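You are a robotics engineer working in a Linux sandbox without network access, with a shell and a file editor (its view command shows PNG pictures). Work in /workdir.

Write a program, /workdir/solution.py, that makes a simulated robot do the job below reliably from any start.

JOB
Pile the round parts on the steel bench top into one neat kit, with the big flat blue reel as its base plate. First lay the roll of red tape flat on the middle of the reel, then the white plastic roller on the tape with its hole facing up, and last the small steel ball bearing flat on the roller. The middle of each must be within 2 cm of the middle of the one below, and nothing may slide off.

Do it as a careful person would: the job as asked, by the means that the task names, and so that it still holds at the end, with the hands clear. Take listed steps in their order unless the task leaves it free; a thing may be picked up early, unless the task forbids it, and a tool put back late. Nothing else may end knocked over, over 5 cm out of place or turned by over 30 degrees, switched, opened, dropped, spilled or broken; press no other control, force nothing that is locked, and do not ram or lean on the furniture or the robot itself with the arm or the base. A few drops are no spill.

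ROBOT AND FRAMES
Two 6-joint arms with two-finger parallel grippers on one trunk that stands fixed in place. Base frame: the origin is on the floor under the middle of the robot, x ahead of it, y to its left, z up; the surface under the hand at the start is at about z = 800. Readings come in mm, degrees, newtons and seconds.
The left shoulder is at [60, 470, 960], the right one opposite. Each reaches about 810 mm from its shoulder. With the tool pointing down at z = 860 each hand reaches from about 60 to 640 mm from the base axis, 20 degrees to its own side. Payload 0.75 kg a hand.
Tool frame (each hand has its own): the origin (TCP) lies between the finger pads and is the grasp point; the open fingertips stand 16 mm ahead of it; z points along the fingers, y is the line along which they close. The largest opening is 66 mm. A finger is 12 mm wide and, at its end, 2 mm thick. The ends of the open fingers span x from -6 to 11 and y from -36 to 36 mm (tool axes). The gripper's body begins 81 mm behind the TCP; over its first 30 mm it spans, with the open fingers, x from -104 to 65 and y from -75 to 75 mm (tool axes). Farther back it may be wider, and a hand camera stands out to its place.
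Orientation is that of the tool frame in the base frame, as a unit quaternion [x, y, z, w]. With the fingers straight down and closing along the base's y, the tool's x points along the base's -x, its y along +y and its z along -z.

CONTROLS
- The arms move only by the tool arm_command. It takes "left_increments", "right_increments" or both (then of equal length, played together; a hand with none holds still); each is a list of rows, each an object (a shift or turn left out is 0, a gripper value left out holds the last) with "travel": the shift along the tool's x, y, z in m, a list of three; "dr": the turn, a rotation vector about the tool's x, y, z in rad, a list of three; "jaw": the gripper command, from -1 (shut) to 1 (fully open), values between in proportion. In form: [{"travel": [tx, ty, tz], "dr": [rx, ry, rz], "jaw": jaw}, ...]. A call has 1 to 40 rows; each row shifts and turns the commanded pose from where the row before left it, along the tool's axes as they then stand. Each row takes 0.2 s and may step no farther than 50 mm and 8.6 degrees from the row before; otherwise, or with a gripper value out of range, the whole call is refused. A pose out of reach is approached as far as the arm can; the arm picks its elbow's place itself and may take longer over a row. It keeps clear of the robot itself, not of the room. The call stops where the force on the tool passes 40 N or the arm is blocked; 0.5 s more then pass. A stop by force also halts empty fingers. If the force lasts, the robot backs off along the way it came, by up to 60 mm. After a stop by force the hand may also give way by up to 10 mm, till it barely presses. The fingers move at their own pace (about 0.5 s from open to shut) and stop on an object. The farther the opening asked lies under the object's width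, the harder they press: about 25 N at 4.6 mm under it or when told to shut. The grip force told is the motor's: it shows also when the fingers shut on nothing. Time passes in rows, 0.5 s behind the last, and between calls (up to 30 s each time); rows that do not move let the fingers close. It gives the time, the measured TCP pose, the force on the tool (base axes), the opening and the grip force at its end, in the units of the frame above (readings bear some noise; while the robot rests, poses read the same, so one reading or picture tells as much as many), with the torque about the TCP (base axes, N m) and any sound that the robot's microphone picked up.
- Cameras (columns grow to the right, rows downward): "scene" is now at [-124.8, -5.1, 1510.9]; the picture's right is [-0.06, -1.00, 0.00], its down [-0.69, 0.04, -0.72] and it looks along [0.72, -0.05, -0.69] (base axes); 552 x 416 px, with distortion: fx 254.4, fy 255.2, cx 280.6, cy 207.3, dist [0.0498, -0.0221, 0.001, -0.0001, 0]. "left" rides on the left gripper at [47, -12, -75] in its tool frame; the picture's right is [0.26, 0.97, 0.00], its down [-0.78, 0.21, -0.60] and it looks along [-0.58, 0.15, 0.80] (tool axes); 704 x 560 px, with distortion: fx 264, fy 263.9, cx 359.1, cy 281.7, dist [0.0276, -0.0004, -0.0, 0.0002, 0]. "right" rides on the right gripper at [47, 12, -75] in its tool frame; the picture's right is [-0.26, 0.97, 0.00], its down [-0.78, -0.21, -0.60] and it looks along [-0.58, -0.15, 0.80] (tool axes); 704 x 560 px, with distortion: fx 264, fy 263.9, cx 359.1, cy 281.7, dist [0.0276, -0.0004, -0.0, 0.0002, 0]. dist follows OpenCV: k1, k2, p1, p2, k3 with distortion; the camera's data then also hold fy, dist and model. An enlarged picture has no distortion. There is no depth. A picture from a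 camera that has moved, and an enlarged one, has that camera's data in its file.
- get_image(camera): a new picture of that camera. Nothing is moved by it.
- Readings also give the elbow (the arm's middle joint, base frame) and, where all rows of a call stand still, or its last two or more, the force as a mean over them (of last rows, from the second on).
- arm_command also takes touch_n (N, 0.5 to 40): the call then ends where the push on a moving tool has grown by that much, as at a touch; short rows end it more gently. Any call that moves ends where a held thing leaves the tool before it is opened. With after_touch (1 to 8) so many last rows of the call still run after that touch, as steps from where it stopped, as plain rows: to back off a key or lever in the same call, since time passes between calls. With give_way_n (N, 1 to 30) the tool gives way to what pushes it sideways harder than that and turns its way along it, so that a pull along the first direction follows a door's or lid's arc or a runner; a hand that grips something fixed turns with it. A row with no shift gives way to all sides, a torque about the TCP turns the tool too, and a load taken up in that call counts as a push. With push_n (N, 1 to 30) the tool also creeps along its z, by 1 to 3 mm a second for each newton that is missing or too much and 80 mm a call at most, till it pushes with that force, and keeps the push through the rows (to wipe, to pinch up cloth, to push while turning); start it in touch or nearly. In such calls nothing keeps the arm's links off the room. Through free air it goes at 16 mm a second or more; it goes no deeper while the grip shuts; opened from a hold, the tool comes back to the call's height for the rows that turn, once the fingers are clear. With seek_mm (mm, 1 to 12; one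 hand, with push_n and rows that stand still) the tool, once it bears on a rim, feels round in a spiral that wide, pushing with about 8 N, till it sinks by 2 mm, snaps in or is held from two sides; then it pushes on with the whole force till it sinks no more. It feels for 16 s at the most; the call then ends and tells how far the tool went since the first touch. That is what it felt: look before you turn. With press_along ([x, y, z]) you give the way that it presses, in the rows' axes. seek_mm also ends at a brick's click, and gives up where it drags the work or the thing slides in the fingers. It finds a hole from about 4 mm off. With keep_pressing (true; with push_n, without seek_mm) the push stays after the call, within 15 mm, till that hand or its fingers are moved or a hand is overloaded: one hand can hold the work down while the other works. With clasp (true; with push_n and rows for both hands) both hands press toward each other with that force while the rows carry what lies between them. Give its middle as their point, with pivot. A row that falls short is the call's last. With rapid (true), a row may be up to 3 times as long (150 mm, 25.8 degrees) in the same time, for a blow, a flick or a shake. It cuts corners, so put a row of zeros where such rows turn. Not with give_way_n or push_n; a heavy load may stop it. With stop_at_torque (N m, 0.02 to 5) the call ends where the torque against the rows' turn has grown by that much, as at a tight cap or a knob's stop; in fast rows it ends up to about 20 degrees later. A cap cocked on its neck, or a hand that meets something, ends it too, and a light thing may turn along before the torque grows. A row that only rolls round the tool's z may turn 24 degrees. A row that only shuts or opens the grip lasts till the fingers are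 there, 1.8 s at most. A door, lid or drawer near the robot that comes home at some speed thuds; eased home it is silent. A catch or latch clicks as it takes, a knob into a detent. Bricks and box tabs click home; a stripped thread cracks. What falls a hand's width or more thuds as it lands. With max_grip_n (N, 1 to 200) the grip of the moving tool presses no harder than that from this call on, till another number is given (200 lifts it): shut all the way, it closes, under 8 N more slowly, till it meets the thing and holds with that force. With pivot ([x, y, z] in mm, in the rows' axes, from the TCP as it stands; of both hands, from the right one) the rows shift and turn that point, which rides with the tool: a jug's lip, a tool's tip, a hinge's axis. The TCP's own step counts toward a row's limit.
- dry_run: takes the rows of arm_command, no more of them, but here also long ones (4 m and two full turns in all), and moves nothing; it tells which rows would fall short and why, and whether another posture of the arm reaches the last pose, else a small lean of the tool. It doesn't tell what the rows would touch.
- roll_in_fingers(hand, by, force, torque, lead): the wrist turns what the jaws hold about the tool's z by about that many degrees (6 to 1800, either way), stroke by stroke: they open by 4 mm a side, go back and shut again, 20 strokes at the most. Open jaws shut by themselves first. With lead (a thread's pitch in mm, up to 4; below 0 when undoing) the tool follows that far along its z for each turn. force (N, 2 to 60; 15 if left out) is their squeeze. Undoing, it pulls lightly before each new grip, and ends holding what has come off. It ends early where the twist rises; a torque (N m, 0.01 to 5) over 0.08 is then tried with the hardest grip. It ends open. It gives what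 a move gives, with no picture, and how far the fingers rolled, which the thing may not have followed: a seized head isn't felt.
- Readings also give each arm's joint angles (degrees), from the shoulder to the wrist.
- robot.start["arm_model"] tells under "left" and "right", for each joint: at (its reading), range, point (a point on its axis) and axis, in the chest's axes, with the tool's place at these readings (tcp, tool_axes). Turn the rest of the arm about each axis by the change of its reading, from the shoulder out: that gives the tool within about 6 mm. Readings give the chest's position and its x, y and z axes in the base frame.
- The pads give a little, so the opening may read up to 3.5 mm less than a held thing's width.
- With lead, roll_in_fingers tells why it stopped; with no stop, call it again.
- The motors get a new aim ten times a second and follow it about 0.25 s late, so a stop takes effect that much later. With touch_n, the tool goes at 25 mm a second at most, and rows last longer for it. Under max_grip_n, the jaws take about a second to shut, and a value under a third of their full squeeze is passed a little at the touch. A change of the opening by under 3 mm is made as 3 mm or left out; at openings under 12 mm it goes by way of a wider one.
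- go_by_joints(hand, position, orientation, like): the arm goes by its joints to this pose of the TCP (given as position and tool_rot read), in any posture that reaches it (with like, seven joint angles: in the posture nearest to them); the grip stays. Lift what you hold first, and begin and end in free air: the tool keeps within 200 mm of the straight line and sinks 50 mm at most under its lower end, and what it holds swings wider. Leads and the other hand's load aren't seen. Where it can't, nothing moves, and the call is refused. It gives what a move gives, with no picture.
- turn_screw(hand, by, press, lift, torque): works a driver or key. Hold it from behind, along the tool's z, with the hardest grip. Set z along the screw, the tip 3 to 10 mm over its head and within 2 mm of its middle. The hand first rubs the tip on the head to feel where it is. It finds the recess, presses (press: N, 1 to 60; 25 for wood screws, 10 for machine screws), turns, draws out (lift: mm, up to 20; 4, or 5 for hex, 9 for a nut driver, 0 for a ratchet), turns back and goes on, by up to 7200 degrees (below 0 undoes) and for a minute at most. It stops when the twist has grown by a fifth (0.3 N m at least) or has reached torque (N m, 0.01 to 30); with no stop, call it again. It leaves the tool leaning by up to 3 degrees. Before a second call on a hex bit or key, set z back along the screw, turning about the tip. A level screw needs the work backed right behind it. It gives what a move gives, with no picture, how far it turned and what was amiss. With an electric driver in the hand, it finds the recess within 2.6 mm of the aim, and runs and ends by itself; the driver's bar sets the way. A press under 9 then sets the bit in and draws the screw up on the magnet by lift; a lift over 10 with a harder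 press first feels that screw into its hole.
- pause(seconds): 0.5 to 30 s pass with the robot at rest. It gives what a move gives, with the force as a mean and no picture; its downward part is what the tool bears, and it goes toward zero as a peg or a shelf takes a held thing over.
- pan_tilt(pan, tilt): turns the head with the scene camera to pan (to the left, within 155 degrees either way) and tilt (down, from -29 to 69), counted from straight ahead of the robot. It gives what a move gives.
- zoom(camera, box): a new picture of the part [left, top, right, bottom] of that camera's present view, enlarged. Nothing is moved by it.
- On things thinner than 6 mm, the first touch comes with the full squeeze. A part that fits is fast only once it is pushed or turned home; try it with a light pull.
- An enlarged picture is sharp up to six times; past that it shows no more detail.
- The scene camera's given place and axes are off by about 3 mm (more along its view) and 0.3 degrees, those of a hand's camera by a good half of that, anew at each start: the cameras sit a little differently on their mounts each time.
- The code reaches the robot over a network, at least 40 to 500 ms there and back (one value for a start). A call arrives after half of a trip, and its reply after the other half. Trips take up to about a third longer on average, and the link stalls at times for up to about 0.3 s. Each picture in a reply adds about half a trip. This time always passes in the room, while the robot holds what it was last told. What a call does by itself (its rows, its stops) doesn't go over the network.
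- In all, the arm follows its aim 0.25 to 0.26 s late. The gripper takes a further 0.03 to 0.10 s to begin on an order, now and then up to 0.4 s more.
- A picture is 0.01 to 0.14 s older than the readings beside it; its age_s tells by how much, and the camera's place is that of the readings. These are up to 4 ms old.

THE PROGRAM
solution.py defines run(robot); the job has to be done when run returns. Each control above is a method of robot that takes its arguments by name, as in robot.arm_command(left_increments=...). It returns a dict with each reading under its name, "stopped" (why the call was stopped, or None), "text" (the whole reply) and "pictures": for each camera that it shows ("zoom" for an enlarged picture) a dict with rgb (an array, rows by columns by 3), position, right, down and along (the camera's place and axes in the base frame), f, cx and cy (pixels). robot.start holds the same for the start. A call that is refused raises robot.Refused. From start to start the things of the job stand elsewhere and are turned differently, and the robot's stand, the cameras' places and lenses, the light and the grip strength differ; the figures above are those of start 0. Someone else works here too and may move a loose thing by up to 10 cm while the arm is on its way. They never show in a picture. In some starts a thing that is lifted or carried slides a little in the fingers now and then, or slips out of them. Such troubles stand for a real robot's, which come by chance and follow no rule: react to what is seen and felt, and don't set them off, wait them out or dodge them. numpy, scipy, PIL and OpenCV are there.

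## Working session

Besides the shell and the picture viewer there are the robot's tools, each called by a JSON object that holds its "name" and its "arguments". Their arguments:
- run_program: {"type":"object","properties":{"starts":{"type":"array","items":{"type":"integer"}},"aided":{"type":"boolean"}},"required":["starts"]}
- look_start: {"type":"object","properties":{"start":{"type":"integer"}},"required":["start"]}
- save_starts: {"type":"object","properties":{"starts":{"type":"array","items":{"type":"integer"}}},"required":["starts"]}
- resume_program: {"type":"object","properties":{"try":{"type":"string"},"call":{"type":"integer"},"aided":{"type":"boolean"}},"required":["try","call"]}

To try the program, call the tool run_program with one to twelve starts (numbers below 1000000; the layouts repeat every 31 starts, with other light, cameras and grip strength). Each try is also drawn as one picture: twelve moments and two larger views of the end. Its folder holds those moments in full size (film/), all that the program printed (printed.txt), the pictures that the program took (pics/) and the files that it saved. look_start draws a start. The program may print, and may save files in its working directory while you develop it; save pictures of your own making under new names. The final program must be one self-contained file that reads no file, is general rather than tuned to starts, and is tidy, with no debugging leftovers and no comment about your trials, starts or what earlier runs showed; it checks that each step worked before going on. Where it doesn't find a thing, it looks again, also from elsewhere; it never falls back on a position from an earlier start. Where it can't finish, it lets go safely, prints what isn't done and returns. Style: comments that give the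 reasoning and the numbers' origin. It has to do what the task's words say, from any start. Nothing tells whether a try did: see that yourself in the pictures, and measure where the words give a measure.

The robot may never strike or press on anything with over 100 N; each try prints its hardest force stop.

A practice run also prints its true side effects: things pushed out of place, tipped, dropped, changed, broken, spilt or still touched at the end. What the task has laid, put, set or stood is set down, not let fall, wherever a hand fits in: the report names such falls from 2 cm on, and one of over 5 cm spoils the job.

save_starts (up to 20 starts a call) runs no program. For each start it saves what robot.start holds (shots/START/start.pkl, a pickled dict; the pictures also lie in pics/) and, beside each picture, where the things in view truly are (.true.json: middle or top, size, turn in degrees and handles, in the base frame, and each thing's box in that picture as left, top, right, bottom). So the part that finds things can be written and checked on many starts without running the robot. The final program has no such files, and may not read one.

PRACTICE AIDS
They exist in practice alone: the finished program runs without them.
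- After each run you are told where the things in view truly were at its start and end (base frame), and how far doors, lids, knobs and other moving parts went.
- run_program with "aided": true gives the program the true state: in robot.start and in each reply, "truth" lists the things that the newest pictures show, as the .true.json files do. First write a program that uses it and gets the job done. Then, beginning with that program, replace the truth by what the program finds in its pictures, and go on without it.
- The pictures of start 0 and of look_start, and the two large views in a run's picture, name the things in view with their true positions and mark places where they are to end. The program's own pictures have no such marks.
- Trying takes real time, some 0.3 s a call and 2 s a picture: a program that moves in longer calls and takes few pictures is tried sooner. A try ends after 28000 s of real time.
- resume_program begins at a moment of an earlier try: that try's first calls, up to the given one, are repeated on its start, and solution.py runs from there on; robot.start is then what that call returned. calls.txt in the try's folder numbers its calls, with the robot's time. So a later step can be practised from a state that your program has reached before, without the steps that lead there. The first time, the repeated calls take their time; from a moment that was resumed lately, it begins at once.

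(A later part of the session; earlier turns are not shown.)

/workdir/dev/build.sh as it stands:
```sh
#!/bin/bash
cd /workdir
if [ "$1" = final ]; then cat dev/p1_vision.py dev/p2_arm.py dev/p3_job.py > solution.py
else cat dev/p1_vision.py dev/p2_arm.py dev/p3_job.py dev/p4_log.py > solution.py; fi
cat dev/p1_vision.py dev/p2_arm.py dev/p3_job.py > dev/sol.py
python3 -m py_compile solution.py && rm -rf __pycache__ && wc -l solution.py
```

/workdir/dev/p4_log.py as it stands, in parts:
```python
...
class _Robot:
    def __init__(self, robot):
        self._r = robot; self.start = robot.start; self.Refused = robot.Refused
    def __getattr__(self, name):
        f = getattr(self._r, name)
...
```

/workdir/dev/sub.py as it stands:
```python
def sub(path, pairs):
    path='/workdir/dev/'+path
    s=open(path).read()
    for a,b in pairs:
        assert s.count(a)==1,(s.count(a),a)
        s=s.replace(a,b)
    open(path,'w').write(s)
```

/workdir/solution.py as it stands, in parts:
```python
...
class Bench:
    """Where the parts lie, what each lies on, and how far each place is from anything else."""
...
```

{"name": "run_program", "arguments": {"starts": [100,101,102,103,104,105,106,107,108,109,110,111], "aided": false}}

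```text
start 100: the program crashed; ended at 9 s after 7 calls; force stops 0; side effects: none; picture: runs/016_start100/film.png
truly, at the start (base frame, mm): insulating tape middle [442.0, -328.0, 809.0], turned 97.0 degrees; component reel middle [373.0, -8.0, 806.0], turned -18.0 degrees; idler roller middle [345.0, 287.0, 815.0], turned 173.0 degrees; ball bearing middle [389.0, -154.0, 806.0], turned 81.0 degrees; bars drawer middle [479.0, -300.0, 633.0], slid to 0.0 (shut 0.0, open 363.0); solder bar middle [373.0, -209.0, 612.0], turned -87.0 degrees; solder bar middle [371.0, -390.0, 612.0], turned -88.0 degrees
truly, at the end (base frame, mm): insulating tape middle [442.0, -328.0, 809.0], turned 97.0 degrees; component reel middle [373.0, -8.0, 806.0], turned -18.0 degrees; idler roller middle [345.0, 287.0, 815.0], turned 173.0 degrees; ball bearing middle [389.0, -154.0, 806.0], turned 81.0 degrees; open paste jar middle [381.0, 480.0, 833.0], turned -90.0 degrees; lid middle [371.0, 720.0, 868.0], turned -80.0 degrees; solder paste jar middle [371.0, 720.0, 836.0], turned -80.0 degrees; paste stencil middle [449.0, -745.0, 810.0], turned 90.0 degrees; viscometer power switch middle [646.0, 480.0, 846.0], turned to 0.0 degrees (shut 0.0, open 90.0); lid middle [341.0, 840.0, 868.0], turned -105.0 degrees; solder paste jar middle [341.0, 840.0, 836.0], turned -105.0 degrees; paste spatula middle [370.0, 595.0, 613.0], turned -96.0 degrees; spatulas drawer middle [479.0, 600.0, 633.0], slid to 0.0 (shut 0.0, open 363.0); solder bar middle [371.0, -390.0, 612.0], turned -88.0 degrees; viscometer spindle middle [740.0, 480.0, 1047.0], turned to 0.0 degrees (shut 0.0, open 360.0); paste stencil middle [750.0, -621.0, 1040.0], turned -90.0 degrees
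truly, parts that move: bars drawer slides from 0 (shut) to 363 (open) mm: 0 at the start, 0 to 0 on the way, 0 at the end; viscometer power switch turns from 0 (shut) to 90 (open) degrees: 0 at the start, 0 to 0 on the way, 0 at the end; spatulas drawer slides from 0 (shut) to 363 (open) mm: 0 at the start, 0 to 0 on the way, 0 at the end; viscometer spindle turns from 0 (shut) to 360 (open) degrees: 0 at the start, 0 to 0 on the way, 0 at the end
Traceback (most recent call last):
  File "solution.py", line 1137, in run
    _run(_Robot(robot))
    ~~~~^^^^^^^^^^^^^^^
  File "solution.py", line 1044, in run
    bench = pile_up(robot, arms)
  File "solution.py", line 1020, in pile_up
    bench, dead_ends = Bench(photograph(robot)), 0
                             ~~~~~~~~~~^^^^^^^
  File "solution.py", line 1126, in photograph
    _keep('survey', robot, view)
    ~~~~~^^^^^^^^^^^^^^^^^^^^^^^
  File "solution.py", line 1112, in _keep
    _C.append(dict(kind=kind, n=dict(_K), call=_N[0], origin=view.origin.copy(), axes=view.axes.copy(), truth=getattr(robot, 'truth', None), **k)); pickle.dump(_C, open('looks.pkl', 'wb'))
                                                                                                                                                    ~~~~~~~~~~~^^^^^^^^^^^^^^^^^^^^^^^^^^^^^
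AttributeError: Can't get local object '_Robot.__getattr__.<locals>.call'

start 101: the program crashed; ended at 7 s after 7 calls; force stops 0; side effects: none; picture: runs/016_start101/film.png
truly, at the start (base frame, mm): insulating tape middle [432.0, -267.0, 809.0], turned -58.0 degrees; component reel middle [418.0, -70.0, 806.0], turned 66.0 degrees; idler roller middle [441.0, 105.0, 815.0], turned -172.0 degrees; ball bearing middle [351.0, -252.0, 806.0], turned -107.0 degrees; open paste jar middle [460.0, 363.0, 833.0], turned -90.0 degrees; paste stencil middle [750.0, -621.0, 1040.0], turned -90.0 degrees; paste stencil middle [764.0, -621.0, 1136.0], turned -90.0 degrees; paste stencil middle [770.0, -623.0, 1088.0], turned -90.0 degrees
truly, at the end (base frame, mm): insulating tape middle [432.0, -267.0, 809.0], turned -58.0 degrees; component reel middle [418.0, -70.0, 806.0], turned 66.0 degrees; idler roller middle [441.0, 105.0, 815.0], turned -172.0 degrees; ball bearing middle [351.0, -252.0, 806.0], turned -107.0 degrees; lid middle [450.0, 603.0, 868.0], turned -80.0 degrees; solder paste jar middle [450.0, 603.0, 836.0], turned -80.0 degrees; open paste jar middle [460.0, 363.0, 833.0], turned -90.0 degrees; lid middle [420.0, 723.0, 868.0], turned -105.0 degrees; solder paste jar middle [420.0, 723.0, 836.0], turned -105.0 degrees; paste stencil middle [449.0, -745.0, 810.0], turned 90.0 degrees; viscometer power switch middle [646.0, 480.0, 846.0], turned to 0.0 degrees (shut 0.0, open 90.0); paste spatula middle [370.0, 595.0, 613.0], turned -96.0 degrees; spatulas drawer middle [479.0, 600.0, 633.0], slid to 0.0 (shut 0.0, open 363.0); solder bar middle [371.0, -390.0, 612.0], turned -88.0 degrees; viscometer spindle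 middle [740.0, 480.0, 1047.0], turned to 0.0 degrees (shut 0.0, open 360.0); paste stencil middle [750.0, -621.0, 1040.0], turned -90.0 degrees
truly, parts that move: viscometer power switch turns from 0 (shut) to 90 (open) degrees: 0 at the start, 0 to 0 on the way, 0 at the end; spatulas drawer slides from 0 (shut) to 363 (open) mm: 0 at the start, 0 to 0 on the way, 0 at the end; viscometer spindle turns from 0 (shut) to 360 (open) degrees: 0 at the start, 0 to 0 on the way, 0 at the end; bars drawer slides from 0 (shut) to 363 (open) mm: 0 at the start, 0 to 0 on the way, 0 at the end
Traceback (most recent call last):
  File "solution.py", line 1137, in run
    _run(_Robot(robot))
    ~~~~^^^^^^^^^^^^^^^
  File "solution.py", line 1044, in run
    bench = pile_up(robot, arms)
  File "solution.py", line 1020, in pile_up
    bench, dead_ends = Bench(photograph(robot)), 0
                             ~~~~~~~~~~^^^^^^^
  File "solution.py", line 1126, in photograph
    _keep('survey', robot, view)
    ~~~~~^^^^^^^^^^^^^^^^^^^^^^^
  File "solution.py", line 1112, in _keep
    _C.append(dict(kind=kind, n=dict(_K), call=_N[0], origin=view.origin.copy(), axes=view.axes.copy(), truth=getattr(robot, 'truth', None), **k)); pickle.dump(_C, open('looks.pkl', 'wb'))
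                                                                                                                                                    ~~~~~~~~~~~^^^^^^^^^^^^^^^^^^^^^^^^^^^^^
AttributeError: Can't get local object '_Robot.__getattr__.<locals>.call'

start 102: the program crashed; ended at 6 s after 7 calls; force stops 0; side effects: none; picture: runs/016_start102/film.png
truly, at the start (base frame, mm): insulating tape middle [473.0, -346.0, 809.0], turned -61.0 degrees; component reel middle [390.0, -17.0, 806.0], turned 3.0 degrees; idler roller middle [471.0, 199.0, 815.0], turned -77.0 degrees; ball bearing middle [455.0, -224.0, 806.0], turned -178.0 degrees; solder bar middle [373.0, -259.0, 612.0], turned -87.0 degrees; bars drawer middle [479.0, -350.0, 633.0], slid to 0.0 (shut 0.0, open 363.0); solder bar middle [371.0, -440.0, 612.0], turned -88.0 degrees; open paste jar middle [386.0, 430.0, 833.0], turned -90.0 degrees
truly, at the end (base frame, mm): insulating tape middle [473.0, -346.0, 809.0], turned -61.0 degrees; component reel middle [390.0, -17.0, 806.0], turned 3.0 degrees; idler roller middle [471.0, 199.0, 815.0], turned -77.0 degrees; ball bearing middle [455.0, -224.0, 806.0], turned -178.0 degrees; open paste jar middle [386.0, 430.0, 833.0], turned -90.0 degrees; lid middle [376.0, 670.0, 868.0], turned -80.0 degrees; solder paste jar middle [376.0, 670.0, 836.0], turned -80.0 degrees; lid middle [346.0, 790.0, 868.0], turned -105.0 degrees; solder paste jar middle [346.0, 790.0, 836.0], turned -105.0 degrees; viscometer power switch middle [646.0, 430.0, 846.0], turned to 0.0 degrees (shut 0.0, open 90.0); paste stencil middle [449.0, -795.0, 810.0], turned 90.0 degrees; paste spatula middle [370.0, 545.0, 613.0],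 turned -96.0 degrees; solder bar middle [371.0, -440.0, 612.0], turned -88.0 degrees; spatulas drawer middle [479.0, 550.0, 633.0], slid to 0.0 (shut 0.0, open 363.0); viscometer spindle middle [740.0, 430.0, 1047.0], turned to 0.0 degrees (shut 0.0, open 360.0); bars drawer middle [479.0, -350.0, 633.0], slid to 0.0 (shut 0.0, open 363.0)
truly, parts that move: bars drawer slides from 0 (shut) to 363 (open) mm: 0 at the start, 0 to 0 on the way, 0 at the end; spatulas drawer slides from 0 (shut) to 363 (open) mm: 0 at the start, 0 to 0 on the way, 0 at the end; viscometer spindle turns from 0 (shut) to 360 (open) degrees: 0 at the start, 0 to 0 on the way, 0 at the end; viscometer power switch turns from 0 (shut) to 90 (open) degrees: 0 at the start, 0 to 0 on the way, 0 at the end
Traceback (most recent call last):
  File "solution.py", line 1137, in run
    _run(_Robot(robot))
    ~~~~^^^^^^^^^^^^^^^
  File "solution.py", line 1044, in run
    bench = pile_up(robot, arms)
  File "solution.py", line 1020, in pile_up
    bench, dead_ends = Bench(photograph(robot)), 0
                             ~~~~~~~~~~^^^^^^^
  File "solution.py", line 1126, in photograph
    _keep('survey', robot, view)
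    ~~~~~^^^^^^^^^^^^^^^^^^^^^^^
  File "solution.py", line 1112, in _keep
    _C.append(dict(kind=kind, n=dict(_K), call=_N[0], origin=view.origin.copy(), axes=view.axes.copy(), truth=getattr(robot, 'truth', None), **k)); pickle.dump(_C, open('looks.pkl', 'wb'))
                                                                                                                                                    ~~~~~~~~~~~^^^^^^^^^^^^^^^^^^^^^^^^^^^^^
AttributeError: Can't get local object '_Robot.__getattr__.<locals>.call'

start 103: the program crashed; ended at 6 s after 7 calls; force stops 0; side effects: none; picture: runs/016_start103/film.png
truly, at the start (base frame, mm): insulating tape middle [366.0, -185.0, 809.0], turned 68.0 degrees; component reel middle [575.0, -10.0, 806.0], turned -149.0 degrees; idler roller middle [490.0, 281.0, 815.0], turned -165.0 degrees; ball bearing middle [334.0, -81.0, 806.0], turned -133.0 degrees; open paste jar middle [460.0, 469.0, 833.0], turned -90.0 degrees; solder bar middle [373.0, -259.0, 612.0], turned -87.0 degrees
truly, at the end (base frame, mm): insulating tape middle [366.0, -185.0, 809.0], turned 68.0 degrees; component reel middle [575.0, -10.0, 806.0], turned -149.0 degrees; idler roller middle [490.0, 281.0, 815.0], turned -165.0 degrees; ball bearing middle [334.0, -81.0, 806.0], turned -133.0 degrees; open paste jar middle [460.0, 469.0, 833.0], turned -90.0 degrees; lid middle [450.0, 709.0, 868.0], turned -80.0 degrees; solder paste jar middle [450.0, 709.0, 836.0], turned -80.0 degrees; lid middle [420.0, 829.0, 868.0], turned -105.0 degrees; viscometer power switch middle [646.0, 430.0, 846.0], turned to 0.0 degrees (shut 0.0, open 90.0); paste stencil middle [449.0, -795.0, 810.0], turned 90.0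 degrees; solder paste jar middle [420.0, 829.0, 836.0], turned -105.0 degrees; paste spatula middle [370.0, 545.0, 613.0], turned -96.0 degrees; solder bar middle [371.0, -440.0, 612.0], turned -88.0 degrees; spatulas drawer middle [479.0, 550.0, 633.0], slid to 0.0 (shut 0.0, open 363.0); bars drawer middle [479.0, -350.0, 633.0], slid to 0.0 (shut 0.0, open 363.0); viscometer spindle middle [740.0, 430.0, 1047.0], turned to 0.0 degrees (shut 0.0, open 360.0)
truly, parts that move: viscometer power switch turns from 0 (shut) to 90 (open) degrees: 0 at the start, 0 to 0 on the way, 0 at the end; spatulas drawer slides from 0 (shut) to 363 (open) mm: 0 at the start, 0 to 0 on the way, 0 at the end; viscometer spindle turns from 0 (shut) to 360 (open) degrees: 0 at the start, 0 to 0 on the way, 0 at the end; bars drawer slides from 0 (shut) to 363 (open) mm: 0 at the start, 0 to 0 on the way, 0 at the end
Traceback (most recent call last):
  File "solution.py", line 1137, in run
    _run(_Robot(robot))
    ~~~~^^^^^^^^^^^^^^^
  File "solution.py", line 1044, in run
    bench = pile_up(robot, arms)
  File "solution.py", line 1020, in pile_up
    bench, dead_ends = Bench(photograph(robot)), 0
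                             ~~~~~~~~~~^^^^^^^
  File "solution.py", line 1126, in photograph
    _keep('survey', robot, view)
    ~~~~~^^^^^^^^^^^^^^^^^^^^^^^
  File "solution.py", line 1112, in _keep
    _C.append(dict(kind=kind, n=dict(_K), call=_N[0], origin=view.origin.copy(), axes=view.axes.copy(), truth=getattr(robot, 'truth', None), **k)); pickle.dump(_C, open('looks.pkl', 'wb'))
                                                                                                                                                    ~~~~~~~~~~~^^^^^^^^^^^^^^^^^^^^^^^^^^^^^
AttributeError: Can't get local object '_Robot.__getattr__.<locals>.call'

start 104: the program crashed; ended at 7 s after 7 calls; force stops 0; side effects: none; picture: runs/016_start104/film.png
truly, at the start (base frame, mm): insulating tape middle [426.0, -264.0, 809.0], turned 84.0 degrees; component reel middle [453.0, -10.0, 806.0], turned 84.0 degrees; idler roller middle [482.0, 136.0, 815.0], turned -102.0 degrees; ball bearing middle [353.0, -163.0, 806.0], turned -171.0 degrees; solder bar middle [373.0, -209.0, 612.0], turned -87.0 degrees; bars drawer middle [479.0, -300.0, 633.0], slid to 0.0 (shut 0.0, open 363.0); open paste jar middle [393.0, 480.0, 833.0], turned -90.0 degrees
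truly, at the end (base frame, mm): insulating tape middle [426.0, -264.0, 809.0], turned 84.0 degrees; component reel middle [453.0, -10.0, 806.0], turned 84.0 degrees; idler roller middle [482.0, 136.0, 815.0], turned -102.0 degrees; ball bearing middle [353.0, -163.0, 806.0], turned -171.0 degrees; open paste jar middle [393.0, 480.0, 833.0], turned -90.0 degrees; lid middle [383.0, 720.0, 868.0], turned -80.0 degrees; solder paste jar middle [383.0, 720.0, 836.0], turned -80.0 degrees; paste stencil middle [449.0, -745.0, 810.0], turned 90.0 degrees; viscometer power switch middle [646.0, 480.0, 846.0], turned to 0.0 degrees (shut 0.0, open 90.0); lid middle [353.0, 840.0, 868.0], turned -105.0 degrees; solder paste jar middle [353.0, 840.0, 836.0], turned -105.0 degrees; paste spatula middle [369.0, 595.0, 613.0], turned -95.0 degrees; spatulas drawer middle [479.0, 600.0, 633.0], slid to 0.0 (shut 0.0, open 363.0); solder bar middle [372.0, -390.0, 612.0], turned -88.0 degrees; viscometer spindle middle [740.0, 480.0, 1047.0], turned to 0.0 degrees (shut 0.0, open 360.0); paste stencil middle [750.0, -620.0, 1040.0], turned -90.0 degrees
truly, parts that move: bars drawer slides from 0 (shut) to 363 (open) mm: 0 at the start, 0 to 0 on the way, 0 at the end; viscometer power switch turns from 0 (shut) to 90 (open) degrees: 0 at the start, 0 to 0 on the way, 0 at the end; spatulas drawer slides from 0 (shut) to 363 (open) mm: 0 at the start, 0 to 0 on the way, 0 at the end; viscometer spindle turns from 0 (shut) to 360 (open) degrees: 0 at the start, 0 to 0 on the way, 0 at the end
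Traceback (most recent call last):
  File "solution.py", line 1137, in run
    _run(_Robot(robot))
    ~~~~^^^^^^^^^^^^^^^
  File "solution.py", line 1044, in run
    bench = pile_up(robot, arms)
  File "solution.py", line 1020, in pile_up
    bench, dead_ends = Bench(photograph(robot)), 0
                             ~~~~~~~~~~^^^^^^^
  File "solution.py", line 1126, in photograph
    _keep('survey', robot, view)
    ~~~~~^^^^^^^^^^^^^^^^^^^^^^^
  File "solution.py", line 1112, in _keep
    _C.append(dict(kind=kind, n=dict(_K), call=_N[0], origin=view.origin.copy(), axes=view.axes.copy(), truth=getattr(robot, 'truth', None), **k)); pickle.dump(_C, open('looks.pkl', 'wb'))
                                                                                                                                                    ~~~~~~~~~~~^^^^^^^^^^^^^^^^^^^^^^^^^^^^^
AttributeError: Can't get local object '_Robot.__getattr__.<locals>.call'

start 105: the program crashed; ended at 8 s after 7 calls; force stops 0; side effects: none; picture: runs/016_start105/film.png
truly, at the start (base frame, mm): insulating tape middle [624.0, -355.0, 809.0], turned -111.0 degrees; component reel middle [491.0, -144.0, 806.0], turned 0.0 degrees; idler roller middle [501.0, 41.0, 815.0], turned -73.0 degrees; ball bearing middle [323.0, -385.0, 806.0], turned 115.0 degrees; paste stencil middle [449.0, -745.0, 810.0], turned 90.0 degrees; open paste jar middle [460.0, 301.0, 833.0], turned -90.0 degrees; solder bar middle [371.0, -390.0, 612.0], turned -88.0 degrees; paste stencil middle [750.0, -621.0, 1040.0], turned -90.0 degrees; paste stencil middle [764.0, -622.0, 992.0], turned -90.0 degrees; paste stencil middle [750.0, -622.0, 896.0], turned -90.0 degrees; bars drawer middle [479.0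, -300.0, 633.0], slid to 0.0 (shut 0.0, open 363.0); paste stencil middle [770.0, -618.0, 944.0], turned -90.0 degrees; paste stencil middle [770.0, -623.0, 1088.0], turned -90.0 degrees; paste stencil middle [764.0, -621.0, 1136.0], turned -90.0 degrees; paste stencil middle [764.0, -620.0, 848.0], turned -90.0 degrees
truly, at the end (base frame, mm): insulating tape middle [624.0, -355.0, 809.0], turned -111.0 degrees; component reel middle [491.0, -144.0, 806.0], turned 0.0 degrees; idler roller middle [501.0, 41.0, 815.0], turned -73.0 degrees; ball bearing middle [323.0, -385.0, 806.0], turned 115.0 degrees; lid middle [450.0, 541.0, 868.0], turned -80.0 degrees; solder paste jar middle [450.0, 541.0, 836.0], turned -80.0 degrees; lid middle [420.0, 661.0, 868.0], turned -105.0 degrees; solder paste jar middle [420.0, 661.0, 836.0], turned -105.0 degrees; open paste jar middle [460.0, 301.0, 833.0], turned -90.0 degrees; paste stencil middle [449.0, -745.0, 810.0], turned 90.0 degrees; viscometer power switch middle [646.0, 480.0, 846.0], turned to 0.0 degrees (shut 0.0, open 90.0); paste spatula middle [370.0, 595.0, 613.0], turned -96.0 degrees; spatulas drawer middle [479.0, 600.0, 633.0], slid to 0.0 (shut 0.0, open 363.0); solder bar middle [371.0, -390.0, 612.0], turned -88.0 degrees; viscometer spindle middle [740.0, 480.0, 1047.0], turned to 0.0 degrees (shut 0.0, open 360.0); lid middle [450.0, 901.0, 868.0], turned -90.0 degrees
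truly, parts that move: bars drawer slides from 0 (shut) to 363 (open) mm: 0 at the start, 0 to 0 on the way, 0 at the end; viscometer power switch turns from 0 (shut) to 90 (open) degrees: 0 at the start, 0 to 0 on the way, 0 at the end; spatulas drawer slides from 0 (shut) to 363 (open) mm: 0 at the start, 0 to 0 on the way, 0 at the end; viscometer spindle turns from 0 (shut) to 360 (open) degrees: 0 at the start, 0 to 0 on the way, 0 at the end; paste mixer start button slides from 0 (shut) to 4 (open) mm: -0 at the start, -0 to -0 on the way, -0 at the end
Traceback (most recent call last):
  File "solution.py", line 1137, in run
    _run(_Robot(robot))
    ~~~~^^^^^^^^^^^^^^^
  File "solution.py", line 1044, in run
    bench = pile_up(robot, arms)
  File "solution.py", line 1020, in pile_up
    bench, dead_ends = Bench(photograph(robot)), 0
                             ~~~~~~~~~~^^^^^^^
  File "solution.py", line 1126, in photograph
    _keep('survey', robot, view)
    ~~~~~^^^^^^^^^^^^^^^^^^^^^^^
  File "solution.py", line 1112, in _keep
    _C.append(dict(kind=kind, n=dict(_K), call=_N[0], origin=view.origin.copy(), axes=view.axes.copy(), truth=getattr(robot, 'truth', None), **k)); pickle.dump(_C, open('looks.pkl', 'wb'))
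                                                                                                                                                    ~~~~~~~~~~~^^^^^^^^^^^^^^^^^^^^^^^^^^^^^
AttributeError: Can't get local object '_Robot.__getattr__.<locals>.call'

start 106: the program crashed; ended at 6 s after 7 calls; force stops 0; side effects: none; picture: runs/016_start106/film.png
truly, at the start (base frame, mm): insulating tape middle [635.0, -346.0, 809.0], turned -152.0 degrees; component reel middle [573.0, -112.0, 806.0], turned 37.0 degrees; idler roller middle [366.0, 108.0, 815.0], turned -83.0 degrees; ball bearing middle [391.0, -205.0, 806.0], turned 20.0 degrees; paste stencil middle [499.0, -745.0, 810.0], turned 90.0 degrees; open paste jar middle [510.0, 400.0, 833.0], turned -90.0 degrees
truly, at the end (base frame, mm): insulating tape middle [635.0, -346.0, 809.0], turned -152.0 degrees; component reel middle [573.0, -112.0, 806.0], turned 37.0 degrees; idler roller middle [366.0, 108.0, 815.0], turned -83.0 degrees; ball bearing middle [391.0, -205.0, 806.0], turned 20.0 degrees; lid middle [500.0, 640.0, 868.0], turned -80.0 degrees; solder paste jar middle [500.0, 640.0, 836.0], turned -80.0 degrees; open paste jar middle [510.0, 400.0, 833.0], turned -90.0 degrees; lid middle [470.0, 760.0, 868.0], turned -105.0 degrees; solder paste jar middle [470.0, 760.0, 836.0], turned -105.0 degrees; paste stencil middle [499.0, -745.0, 810.0], turned 90.0 degrees; paste spatula middle [419.0, 595.0, 613.0], turned -95.0 degrees; viscometer power switch middle [696.0, 480.0, 846.0], turned to 0.0 degrees (shut 0.0, open 90.0); solder bar middle [422.0, -390.0, 612.0], turned -88.0 degrees; spatulas drawer middle [529.0, 600.0, 633.0], slid to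 0.0 (shut 0.0, open 363.0)
truly, parts that move: viscometer power switch turns from 0 (shut) to 90 (open) degrees: 0 at the start, 0 to 0 on the way, 0 at the end; spatulas drawer slides from 0 (shut) to 363 (open) mm: 0 at the start, 0 to 0 on the way, 0 at the end
Traceback (most recent call last):
  File "solution.py", line 1137, in run
    _run(_Robot(robot))
    ~~~~^^^^^^^^^^^^^^^
  File "solution.py", line 1044, in run
    bench = pile_up(robot, arms)
  File "solution.py", line 1020, in pile_up
    bench, dead_ends = Bench(photograph(robot)), 0
                             ~~~~~~~~~~^^^^^^^
  File "solution.py", line 1126, in photograph
    _keep('survey', robot, view)
    ~~~~~^^^^^^^^^^^^^^^^^^^^^^^
  File "solution.py", line 1112, in _keep
    _C.append(dict(kind=kind, n=dict(_K), call=_N[0], origin=view.origin.copy(), axes=view.axes.copy(), truth=getattr(robot, 'truth', None), **k)); pickle.dump(_C, open('looks.pkl', 'wb'))
                                                                                                                                                    ~~~~~~~~~~~^^^^^^^^^^^^^^^^^^^^^^^^^^^^^
AttributeError: Can't get local object '_Robot.__getattr__.<locals>.call'

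start 107: the program crashed; ended at 6 s after 7 calls; force stops 0; side effects: none; picture: runs/016_start107/film.png
truly, at the start (base frame, mm): insulating tape middle [585.0, -281.0, 809.0], turned -94.0 degrees; component reel middle [425.0, -81.0, 806.0], turned 2.0 degrees; idler roller middle [489.0, 181.0, 815.0], turned -176.0 degrees; ball bearing middle [466.0, -389.0, 806.0], turned -100.0 degrees; open paste jar middle [510.0, 356.0, 833.0], turned -90.0 degrees; bars drawer middle [529.0, -250.0, 633.0], slid to 0.0 (shut 0.0, open 363.0); solder bar middle [421.0, -340.0, 612.0], turned -88.0 degrees; solder bar middle [423.0, -159.0, 612.0], turned -87.0 degrees
truly, at the end (base frame, mm): insulating tape middle [585.0, -281.0, 809.0], turned -94.0 degrees; component reel middle [425.0, -81.0, 806.0], turned 2.0 degrees; idler roller middle [489.0, 181.0, 815.0], turned -176.0 degrees; ball bearing middle [466.0, -389.0, 806.0], turned -100.0 degrees; lid middle [500.0, 596.0, 868.0], turned -80.0 degrees; solder paste jar middle [500.0, 596.0, 836.0], turned -80.0 degrees; lid middle [470.0, 716.0, 868.0], turned -105.0 degrees; open paste jar middle [510.0, 356.0, 833.0], turned -90.0 degrees; solder paste jar middle [470.0, 716.0, 836.0], turned -105.0 degrees; paste stencil middle [499.0, -695.0, 810.0], turned 90.0 degrees; viscometer power switch middle [696.0, 530.0, 846.0], turned to 0.0 degrees (shut 0.0, open 90.0); paste spatula middle [420.0, 645.0, 613.0], turned -96.0 degrees; solder bar middle [421.0, -340.0, 612.0], turned -88.0 degrees; spatulas drawer middle [529.0, 650.0, 633.0], slid to 0.0 (shut 0.0, open 363.0)
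truly, parts that move: bars drawer slides from 0 (shut) to 363 (open) mm: 0 at the start, 0 to 0 on the way, 0 at the end; viscometer power switch turns from 0 (shut) to 90 (open) degrees: 0 at the start, 0 to 0 on the way, 0 at the end; spatulas drawer slides from 0 (shut) to 363 (open) mm: 0 at the start, 0 to 0 on the way, 0 at the end
Traceback (most recent call last):
  File "solution.py", line 1137, in run
    _run(_Robot(robot))
    ~~~~^^^^^^^^^^^^^^^
  File "solution.py", line 1044, in run
    bench = pile_up(robot, arms)
  File "solution.py", line 1020, in pile_up
    bench, dead_ends = Bench(photograph(robot)), 0
                             ~~~~~~~~~~^^^^^^^
  File "solution.py", line 1126, in photograph
    _keep('survey', robot, view)
    ~~~~~^^^^^^^^^^^^^^^^^^^^^^^
  File "solution.py", line 1112, in _keep
    _C.append(dict(kind=kind, n=dict(_K), call=_N[0], origin=view.origin.copy(), axes=view.axes.copy(), truth=getattr(robot, 'truth', None), **k)); pickle.dump(_C, open('looks.pkl', 'wb'))
                                                                                                                                                    ~~~~~~~~~~~^^^^^^^^^^^^^^^^^^^^^^^^^^^^^
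AttributeError: Can't get local object '_Robot.__getattr__.<locals>.call'

start 108: the program crashed; ended at 5 s after 7 calls; force stops 0; side effects: none; picture: runs/016_start108/film.png
truly, at the start (base frame, mm): insulating tape middle [544.0, -239.0, 809.0], turned 142.0 degrees; component reel middle [614.0, -31.0, 806.0], turned -156.0 degrees; idler roller middle [613.0, 263.0, 815.0], turned -39.0 degrees; ball bearing middle [454.0, -183.0, 806.0], turned 149.0 degrees; open paste jar middle [535.0, 480.0, 833.0], turned -90.0 degrees; solder bar middle [373.0, -209.0, 612.0], turned -87.0 degrees; bars drawer middle [479.0, -300.0, 633.0], slid to 0.0 (shut 0.0, open 363.0); viscometer power switch middle [646.0, 480.0, 846.0], turned to 0.0 degrees (shut 0.0, open 90.0)
truly, at the end (base frame, mm): insulating tape middle [544.0, -239.0, 809.0], turned 142.0 degrees; component reel middle [614.0, -31.0, 806.0], turned -156.0 degrees; idler roller middle [613.0, 263.0, 815.0], turned -39.0 degrees; ball bearing middle [454.0, -183.0, 806.0], turned 149.0 degrees; open paste jar middle [535.0, 480.0, 833.0], turned -90.0 degrees; paste stencil middle [449.0, -745.0, 810.0], turned 90.0 degrees; solder paste jar middle [525.0, 720.0, 836.0], turned -80.0 degrees; viscometer power switch middle [646.0, 480.0, 846.0], turned to 0.0 degrees (shut 0.0, open 90.0); paste spatula middle [370.0, 595.0, 613.0], turned -96.0 degrees; solder bar middle [371.0, -390.0, 612.0], turned -88.0 degrees; spatulas drawer middle [479.0, 600.0, 633.0], slid to 0.0 (shut 0.0, open 363.0); solder paste jar middle [495.0, 840.0, 836.0], turned -105.0 degrees; viscometer spindle middle [740.0, 480.0, 1047.0], turned to 0.0 degrees (shut 0.0, open 360.0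); paste stencil middle [750.0, -621.0, 1040.0], turned -90.0 degrees; bars drawer middle [479.0, -300.0, 633.0], slid to 0.0 (shut 0.0, open 363.0); paste stencil middle [750.0, -622.0, 896.0], turned -90.0 degrees
truly, parts that move: bars drawer slides from 0 (shut) to 363 (open) mm: 0 at the start, 0 to 0 on the way, 0 at the end; viscometer power switch turns from 0 (shut) to 90 (open) degrees: 0 at the start, 0 to 0 on the way, 0 at the end; spatulas drawer slides from 0 (shut) to 363 (open) mm: 0 at the start, 0 to 0 on the way, 0 at the end; viscometer spindle turns from 0 (shut) to 360 (open) degrees: 0 at the start, 0 to 0 on the way, 0 at the end
Traceback (most recent call last):
  File "solution.py", line 1137, in run
    _run(_Robot(robot))
    ~~~~^^^^^^^^^^^^^^^
  File "solution.py", line 1044, in run
    bench = pile_up(robot, arms)
  File "solution.py", line 1020, in pile_up
    bench, dead_ends = Bench(photograph(robot)), 0
                             ~~~~~~~~~~^^^^^^^
  File "solution.py", line 1126, in photograph
    _keep('survey', robot, view)
    ~~~~~^^^^^^^^^^^^^^^^^^^^^^^
  File "solution.py", line 1112, in _keep
    _C.append(dict(kind=kind, n=dict(_K), call=_N[0], origin=view.origin.copy(), axes=view.axes.copy(), truth=getattr(robot, 'truth', None), **k)); pickle.dump(_C, open('looks.pkl', 'wb'))
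                                                                                                                                                    ~~~~~~~~~~~^^^^^^^^^^^^^^^^^^^^^^^^^^^^^
AttributeError: Can't get local object '_Robot.__getattr__.<locals>.call'

start 109: the program crashed; ended at 6 s after 7 calls; force stops 0; side effects: none; picture: runs/016_start109/film.png
truly, at the start (base frame, mm): insulating tape middle [490.0, -278.0, 809.0], turned -72.0 degrees; component reel middle [549.0, 65.0, 806.0], turned 70.0 degrees; idler roller middle [515.0, 233.0, 815.0], turned -68.0 degrees; ball bearing middle [406.0, -202.0, 806.0], turned 89.0 degrees
truly, at the end (base frame, mm): insulating tape middle [490.0, -278.0, 809.0], turned -72.0 degrees; component reel middle [549.0, 65.0, 806.0], turned 70.0 degrees; idler roller middle [515.0, 233.0, 815.0], turned -68.0 degrees; ball bearing middle [406.0, -202.0, 806.0], turned 89.0 degrees; open paste jar middle [510.0, 459.0, 833.0], turned -90.0 degrees; lid middle [500.0, 699.0, 868.0], turned -80.0 degrees; solder paste jar middle [500.0, 699.0, 836.0], turned -80.0 degrees; paste stencil middle [499.0, -695.0, 810.0], turned 90.0 degrees; lid middle [470.0, 819.0, 868.0], turned -105.0 degrees; solder paste jar middle [470.0, 819.0, 836.0], turned -105.0 degrees; viscometer power switch middle [696.0, 530.0, 846.0], turned to 0.0 degrees (shut 0.0, open 90.0); paste spatula middle [419.0, 645.0, 613.0], turned -95.0 degrees; solder bar middle [422.0, -340.0, 612.0], turned -88.0 degrees; spatulas drawer middle [529.0, 650.0, 633.0], slid to 0.0 (shut 0.0, open 363.0)
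truly, parts that move: spatulas drawer slides from 0 (shut) to 363 (open) mm: 0 at the start, 0 to 0 on the way, 0 at the end; viscometer power switch turns from 0 (shut) to 90 (open) degrees: 0 at the start, 0 to 0 on the way, 0 at the end
Traceback (most recent call last):
  File "solution.py", line 1137, in run
    _run(_Robot(robot))
    ~~~~^^^^^^^^^^^^^^^
  File "solution.py", line 1044, in run
    bench = pile_up(robot, arms)
  File "solution.py", line 1020, in pile_up
    bench, dead_ends = Bench(photograph(robot)), 0
                             ~~~~~~~~~~^^^^^^^
  File "solution.py", line 1126, in photograph
    _keep('survey', robot, view)
    ~~~~~^^^^^^^^^^^^^^^^^^^^^^^
  File "solution.py", line 1112, in _keep
    _C.append(dict(kind=kind, n=dict(_K), call=_N[0], origin=view.origin.copy(), axes=view.axes.copy(), truth=getattr(robot, 'truth', None), **k)); pickle.dump(_C, open('looks.pkl', 'wb'))
                                                                                                                                                    ~~~~~~~~~~~^^^^^^^^^^^^^^^^^^^^^^^^^^^^^
AttributeError: Can't get local object '_Robot.__getattr__.<locals>.call'

start 110: the program crashed; ended at 7 s after 7 calls; force stops 0; side effects: none; picture: runs/016_start110/film.png
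truly, at the start (base frame, mm): insulating tape middle [667.0, -215.0, 809.0], turned 74.0 degrees; component reel middle [510.0, -55.0, 806.0], turned 3.0 degrees; idler roller middle [562.0, 135.0, 815.0], turned 24.0 degrees; ball bearing middle [484.0, -230.0, 806.0], turned -152.0 degrees; solder bar middle [423.0, -209.0, 612.0], turned -87.0 degrees; bars drawer middle [529.0, -300.0, 633.0], slid to 0.0 (shut 0.0, open 363.0); solder bar middle [421.0, -390.0, 612.0], turned -88.0 degrees; open paste jar middle [510.0, 427.0, 833.0], turned -90.0 degrees
truly, at the end (base frame, mm): insulating tape middle [667.0, -215.0, 809.0], turned 74.0 degrees; component reel middle [510.0, -55.0, 806.0], turned 3.0 degrees; idler roller middle [562.0, 135.0, 815.0], turned 24.0 degrees; ball bearing middle [484.0, -230.0, 806.0], turned -152.0 degrees; open paste jar middle [510.0, 427.0, 833.0], turned -90.0 degrees; lid middle [500.0, 667.0, 868.0], turned -80.0 degrees; solder paste jar middle [500.0, 667.0, 836.0], turned -80.0 degrees; lid middle [470.0, 787.0, 868.0], turned -105.0 degrees; paste stencil middle [499.0, -745.0, 810.0], turned 90.0 degrees; solder paste jar middle [470.0, 787.0, 836.0], turned -105.0 degrees; paste spatula middle [420.0, 595.0, 613.0], turned -96.0 degrees; viscometer power switch middle [696.0, 480.0, 846.0], turned to 0.0 degrees (shut 0.0, open 90.0); solder bar middle [421.0, -390.0, 612.0], turned -88.0 degrees; spatulas drawer middle [529.0, 600.0, 633.0], slid to 0.0 (shut 0.0, open 363.0)
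truly, parts that move: bars drawer slides from 0 (shut) to 363 (open) mm: 0 at the start, 0 to 0 on the way, 0 at the end; viscometer power switch turns from 0 (shut) to 90 (open) degrees: 0 at the start, 0 to 0 on the way, 0 at the end; spatulas drawer slides from 0 (shut) to 363 (open) mm: 0 at the start, 0 to 0 on the way, 0 at the end
Traceback (most recent call last):
  File "solution.py", line 1137, in run
    _run(_Robot(robot))
    ~~~~^^^^^^^^^^^^^^^
  File "solution.py", line 1044, in run
    bench = pile_up(robot, arms)
  File "solution.py", line 1020, in pile_up
    bench, dead_ends = Bench(photograph(robot)), 0
                             ~~~~~~~~~~^^^^^^^
  File "solution.py", line 1126, in photograph
    _keep('survey', robot, view)
    ~~~~~^^^^^^^^^^^^^^^^^^^^^^^
  File "solution.py", line 1112, in _keep
    _C.append(dict(kind=kind, n=dict(_K), call=_N[0], origin=view.origin.copy(), axes=view.axes.copy(), truth=getattr(robot, 'truth', None), **k)); pickle.dump(_C, open('looks.pkl', 'wb'))
                                                                                                                                                    ~~~~~~~~~~~^^^^^^^^^^^^^^^^^^^^^^^^^^^^^
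AttributeError: Can't get local object '_Robot.__getattr__.<locals>.call'

start 111: the program crashed; ended at 7 s after 7 calls; force stops 0; side effects: none; picture: runs/016_start111/film.png
truly, at the start (base frame, mm): insulating tape middle [515.0, -177.0, 809.0], turned 170.0 degrees; component reel middle [434.0, 82.0, 806.0], turned -153.0 degrees; idler roller middle [483.0, 389.0, 815.0], turned -169.0 degrees; ball bearing middle [368.0, -207.0, 806.0], turned 135.0 degrees; solder bar middle [373.0, -209.0, 612.0], turned -87.0 degrees; viscometer power switch middle [646.0, 480.0, 846.0], turned to 0.0 degrees (shut 0.0, open 90.0); open paste jar middle [460.0, 566.0, 833.0], turned -90.0 degrees
truly, at the end (base frame, mm): insulating tape middle [515.0, -177.0, 809.0], turned 170.0 degrees; component reel middle [434.0, 82.0, 806.0], turned -153.0 degrees; idler roller middle [483.0, 389.0, 815.0], turned -169.0 degrees; ball bearing middle [368.0, -207.0, 806.0], turned 135.0 degrees; open paste jar middle [460.0, 566.0, 833.0], turned -90.0 degrees; paste stencil middle [449.0, -745.0, 810.0], turned 90.0 degrees; lid middle [450.0, 806.0, 868.0], turned -80.0 degrees; viscometer power switch middle [646.0, 480.0, 846.0], turned to 0.0 degrees (shut 0.0, open 90.0); solder paste jar middle [450.0, 806.0, 836.0], turned -80.0 degrees; paste spatula middle [370.0, 595.0, 613.0], turned -96.0 degrees; solder bar middle [371.0, -390.0, 612.0], turned -88.0 degrees; spatulas drawer middle [479.0, 600.0, 633.0], slid to 0.0 (shut 0.0, open 363.0); viscometer spindle middle [740.0, 480.0, 1047.0], turned to 0.0 degrees (shut 0.0, open 360.0); paste stencil middle [750.0, -621.0, 1040.0], turned -90.0 degrees; bars drawer middle [479.0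, -300.0, 633.0], slid to 0.0 (shut 0.0, open 363.0); paste stencil middle [750.0, -622.0, 896.0], turned -90.0 degrees
truly, parts that move: viscometer power switch turns from 0 (shut) to 90 (open) degrees: 0 at the start, 0 to 0 on the way, 0 at the end; spatulas drawer slides from 0 (shut) to 363 (open) mm: 0 at the start, 0 to 0 on the way, 0 at the end; viscometer spindle turns from 0 (shut) to 360 (open) degrees: 0 at the start, 0 to 0 on the way, 0 at the end; bars drawer slides from 0 (shut) to 363 (open) mm: 0 at the start, 0 to 0 on the way, 0 at the end
Traceback (most recent call last):
  File "solution.py", line 1137, in run
    _run(_Robot(robot))
    ~~~~^^^^^^^^^^^^^^^
  File "solution.py", line 1044, in run
    bench = pile_up(robot, arms)
  File "solution.py", line 1020, in pile_up
    bench, dead_ends = Bench(photograph(robot)), 0
                             ~~~~~~~~~~^^^^^^^
  File "solution.py", line 1126, in photograph
    _keep('survey', robot, view)
    ~~~~~^^^^^^^^^^^^^^^^^^^^^^^
  File "solution.py", line 1112, in _keep
    _C.append(dict(kind=kind, n=dict(_K), call=_N[0], origin=view.origin.copy(), axes=view.axes.copy(), truth=getattr(robot, 'truth', None), **k)); pickle.dump(_C, open('looks.pkl', 'wb'))
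                                                                                                                                                    ~~~~~~~~~~~^^^^^^^^^^^^^^^^^^^^^^^^^^^^^
AttributeError: Can't get local object '_Robot.__getattr__.<locals>.call'
```

```bash
cd /workdir/dev; python3 - <<'E'
from sub import sub
sub('p4_log.py', [("self.Refused = robot.Refused\n","self.Refused = robot.Refused; self.truth = None\n")])
E
./build.sh
```

```text
1137 solution.py
```

{"name": "run_program", "arguments": {"starts": [112], "aided": false}}

```text
start 112: the program ran to its end; ended at 229 s after 156 calls; force stops 0; side effects: none; picture: runs/017_start112/film.png
truly, at the start (base frame, mm): insulating tape middle [501.0, -414.0, 809.0], turned -33.0 degrees; component reel middle [597.0, -96.0, 806.0], turned -179.0 degrees; idler roller middle [507.0, 129.0, 815.0], turned 38.0 degrees; ball bearing middle [352.0, -373.0, 806.0], turned -123.0 degrees; bars drawer middle [479.0, -300.0, 633.0], slid to 0.0 (shut 0.0, open 363.0); solder bar middle [371.0, -390.0, 612.0], turned -88.0 degrees; solder bar middle [373.0, -209.0, 612.0], turned -87.0 degrees
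truly, at the end (base frame, mm): insulating tape middle [597.0, -95.0, 821.0], turned 44.0 degrees; component reel middle [597.0, -96.0, 806.0], turned -179.0 degrees; idler roller middle [600.0, -93.0, 846.0], turned -64.0 degrees; ball bearing middle [598.0, -95.0, 867.0], turned -47.0 degrees; lid middle [450.0, 634.0, 868.0], turned -80.0 degrees; solder paste jar middle [450.0, 634.0, 836.0], turned -80.0 degrees; open paste jar middle [460.0, 394.0, 833.0], turned -90.0 degrees; lid middle [420.0, 754.0, 868.0], turned -105.0 degrees; solder paste jar middle [420.0, 754.0, 836.0], turned -105.0 degrees; paste stencil middle [449.0, -745.0, 810.0], turned 90.0 degrees; viscometer power switch middle [646.0, 480.0, 846.0], turned to 0.0 degrees (shut 0.0, open 90.0); paste spatula middle [370.0, 595.0, 613.0], turned -96.0 degrees; solder bar middle [371.0, -390.0, 612.0], turned -88.0 degrees; spatulas drawer middle [479.0, 600.0, 633.0], slid to 0.0 (shut 0.0, open 363.0); viscometer spindle middle [740.0, 480.0, 1047.0], turned to 0.0 degrees (shut 0.0, open 360.0); paste stencil middle [750.0, -621.0, 1040.0], turned -90.0 degrees
truly, parts that move: bars drawer slides from 0 (shut) to 363 (open) mm: 0 at the start, 0 to 0 on the way, 0 at the end; spatulas drawer slides from 0 (shut) to 363 (open) mm: 0 at the start, 0 to 0 on the way, 0 at the end; viscometer spindle turns from 0 (shut) to 360 (open) degrees: 0 at the start, 0 to 0 on the way, 0 at the end; paste mixer start button slides from 0 (shut) to 4 (open) mm: -0 at the start, -0 to -0 on the way, -0 at the end; viscometer power switch turns from 0 (shut) to 90 (open) degrees: 0 at the start, 0 to 0 on the way, 0 at the end; tension gauge power switch turns from 0 (shut) to 90 (open) degrees: 0 at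 the start, 0 to 0 on the way, 0 at the end
Once more: the right arm stopped in row 12 (right hand): the held thing left the tool; the commanded pose is now the measured one.
The kit is complete.
```

```bash
cd /workdir/dev; cat > p6_miss.py <<'E'

# ---- practice only: the survey misses each part until the hands have looked for it
_looked = set()
_search0 = Bench.search
def _search1(self, part, planes, span):
    return _search0(self, part, planes, span) if part in _looked else None
Bench.search = _search1
_lf0 = look_for
def look_for(bench, arms, part):
    try:
        _lf0(bench, arms, part)
    finally:
        _looked.add(part)
E
./build.sh; cat p6_miss.py >> ../solution.py
```

```text
1137 solution.py
```

{"name": "run_program", "arguments": {"starts": [3,24,29], "aided": true}}

```text
start 3: the program ran to its end; ended at 252 s after 200 calls; force stops 0; side effects: none; picture: runs/018_start3/film.png
truly, at the start (base frame, mm): insulating tape middle [558.0, -295.0, 809.0], turned 111.0 degrees; component reel middle [516.0, -19.0, 806.0], turned 21.0 degrees; idler roller middle [479.0, 151.0, 815.0], turned -33.0 degrees; ball bearing middle [478.0, -281.0, 806.0], turned -62.0 degrees; open paste jar middle [510.0, 434.0, 833.0], turned -90.0 degrees; bars drawer middle [529.0, -300.0, 633.0], slid to 0.0 (shut 0.0, open 363.0); solder bar middle [421.0, -390.0, 612.0], turned -88.0 degrees; solder bar middle [423.0, -209.0, 612.0], turned -87.0 degrees
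truly, at the end (base frame, mm): insulating tape middle [515.0, -19.0, 821.0], turned 80.0 degrees; component reel middle [516.0, -19.0, 806.0], turned 22.0 degrees; idler roller middle [517.0, -17.0, 846.0], turned 23.0 degrees; ball bearing middle [516.0, -16.0, 867.0], turned -5.0 degrees; open paste jar middle [510.0, 434.0, 833.0], turned -90.0 degrees; lid middle [500.0, 674.0, 868.0], turned -80.0 degrees; solder paste jar middle [500.0, 674.0, 836.0], turned -80.0 degrees; lid middle [470.0, 794.0, 868.0], turned -105.0 degrees; paste stencil middle [499.0, -745.0, 810.0], turned 90.0 degrees; solder paste jar middle [470.0, 794.0, 836.0], turned -105.0 degrees; paste spatula middle [420.0, 595.0, 613.0], turned -96.0 degrees; viscometer power switch middle [696.0, 480.0, 846.0], turned to 0.0 degrees (shut 0.0, open 90.0); solder bar middle [421.0, -390.0, 612.0], turned -88.0 degrees; spatulas drawer middle [529.0, 600.0, 633.0], slid to 0.0 (shut 0.0, open 363.0)
truly, parts that move: bars drawer slides from 0 (shut) to 363 (open) mm: 0 at the start, 0 to 0 on the way, 0 at the end; spatulas drawer slides from 0 (shut) to 363 (open) mm: 0 at the start, 0 to 0 on the way, 0 at the end; viscometer power switch turns from 0 (shut) to 90 (open) degrees: 0 at the start, 0 to 0 on the way, 0 at the end; viscometer spindle turns from 0 (shut) to 360 (open) degrees: 0 at the start, 0 to 0 on the way, 0 at the end; viscometer head slides from 0 (shut) to 56 (open) mm: 0 at the start, 0 to 0 on the way, 0 at the end; tension gauge power switch turns from 0 (shut) to 90 (open) degrees: 0 at the start, 0 to 0 on the way, 0 at the end
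Once more: the left arm stopped in row 6 (left hand): the held thing left the tool; the commanded pose is now the measured one.
The kit is complete.

start 24: the program ran to its end; ended at 291 s after 192 calls; force stops 0; side effects: none; picture: runs/018_start24/film.png
truly, at the start (base frame, mm): insulating tape middle [630.0, -353.0, 809.0], turned -44.0 degrees; component reel middle [510.0, -97.0, 806.0], turned -126.0 degrees; idler roller middle [403.0, 77.0, 815.0], turned 70.0 degrees; ball bearing middle [318.0, -252.0, 806.0], turned -17.0 degrees; open paste jar middle [460.0, 372.0, 833.0], turned -90.0 degrees; solder bar middle [373.0, -209.0, 612.0], turned -87.0 degrees
truly, at the end (base frame, mm): insulating tape middle [513.0, -100.0, 821.0], turned 3.0 degrees; component reel middle [510.0, -97.0, 806.0], turned -126.0 degrees; idler roller middle [512.0, -102.0, 846.0], turned 51.0 degrees; ball bearing middle [511.0, -99.0, 867.0], turned -8.0 degrees; lid middle [450.0, 612.0, 868.0], turned -80.0 degrees; solder paste jar middle [450.0, 612.0, 836.0], turned -80.0 degrees; open paste jar middle [460.0, 372.0, 833.0], turned -90.0 degrees; lid middle [420.0, 732.0, 868.0], turned -105.0 degrees; solder paste jar middle [420.0, 732.0, 836.0], turned -105.0 degrees; paste stencil middle [449.0, -745.0, 810.0], turned 90.0 degrees; viscometer power switch middle [646.0, 480.0, 846.0], turned to 0.0 degrees (shut 0.0, open 90.0); paste spatula middle [370.0, 595.0, 613.0], turned -96.0 degrees; spatulas drawer middle [479.0, 600.0, 633.0], slid to 0.0 (shut 0.0, open 363.0); solder bar middle [371.0, -390.0, 612.0], turned -88.0 degrees; viscometer spindle middle [740.0, 480.0, 1047.0], turned to 0.0 degrees (shut 0.0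, open 360.0); paste stencil middle [750.0, -621.0, 1040.0], turned -90.0 degrees
truly, parts that move: viscometer power switch turns from 0 (shut) to 90 (open) degrees: 0 at the start, 0 to 0 on the way, 0 at the end; spatulas drawer slides from 0 (shut) to 363 (open) mm: 0 at the start, 0 to 0 on the way, 0 at the end; viscometer spindle turns from 0 (shut) to 360 (open) degrees: 0 at the start, 0 to 0 on the way, 0 at the end; bars drawer slides from 0 (shut) to 363 (open) mm: 0 at the start, 0 to 0 on the way, 0 at the end; viscometer head slides from 0 (shut) to 56 (open) mm: 0 at the start, 0 to 0 on the way, 0 at the end; tension gauge power switch turns from 0 (shut) to 90 (open) degrees: 0 at the start, 0 to 0 on the way, 0 at the end; paste mixer start button slides from 0 (shut) to 4 (open) mm: -0 at the start, -0 to -0 on the way, -0 at the end
Once more: the bearing is no longer where it was.
The kit is complete.

start 29: the program ran to its end; ended at 255 s after 212 calls; force stops 0; side effects: none; picture: runs/018_start29/film.png
truly, at the start (base frame, mm): insulating tape middle [670.0, -271.0, 809.0], turned 143.0 degrees; component reel middle [426.0, -67.0, 806.0], turned -60.0 degrees; idler roller middle [457.0, 131.0, 815.0], turned -114.0 degrees; ball bearing middle [457.0, -353.0, 806.0], turned 68.0 degrees; open paste jar middle [510.0, 412.0, 833.0], turned -90.0 degrees
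truly, at the end (base frame, mm): insulating tape middle [424.0, -68.0, 821.0], turned 176.0 degrees; component reel middle [426.0, -67.0, 806.0], turned -60.0 degrees; idler roller middle [425.0, -71.0, 846.0], turned -73.0 degrees; ball bearing middle [424.0, -71.0, 867.0], turned 125.0 degrees; open paste jar middle [510.0, 412.0, 833.0], turned -90.0 degrees; solder paste jar middle [500.0, 652.0, 836.0], turned -80.0 degrees; lid middle [470.0, 772.0, 868.0], turned -105.0 degrees; solder paste jar middle [470.0, 772.0, 836.0], turned -105.0 degrees; paste stencil middle [499.0, -745.0, 810.0], turned 90.0 degrees; paste spatula middle [420.0, 595.0, 613.0], turned -96.0 degrees; viscometer power switch middle [696.0, 480.0, 846.0], turned to 0.0 degrees (shut 0.0, open 90.0); solder bar middle [421.0, -390.0, 612.0], turned -88.0 degrees; spatulas drawer middle [529.0, 600.0, 633.0], slid to 0.0 (shut 0.0, open 363.0)
truly, parts that move: viscometer power switch turns from 0 (shut) to 90 (open) degrees: 0 at the start, 0 to 0 on the way, 0 at the end; spatulas drawer slides from 0 (shut) to 363 (open) mm: 0 at the start, 0 to 0 on the way, 0 at the end; viscometer spindle turns from 0 (shut) to 360 (open) degrees: 0 at the start, 0 to 0 on the way, 0 at the end; bars drawer slides from 0 (shut) to 363 (open) mm: 0 at the start, 0 to 0 on the way, 0 at the end; viscometer head slides from 0 (shut) to 56 (open) mm: 0 at the start, 0 to 0 on the way, 0 at the end; tension gauge power switch turns from 0 (shut) to 90 (open) degrees: 0 at the start, 0 to 0 on the way, 0 at the end
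Once more: the right arm stopped in row 13 (right hand): the held thing left the tool; the commanded pose is now the measured one.
Once more: the tape is no longer where it was.
The kit is complete.
```

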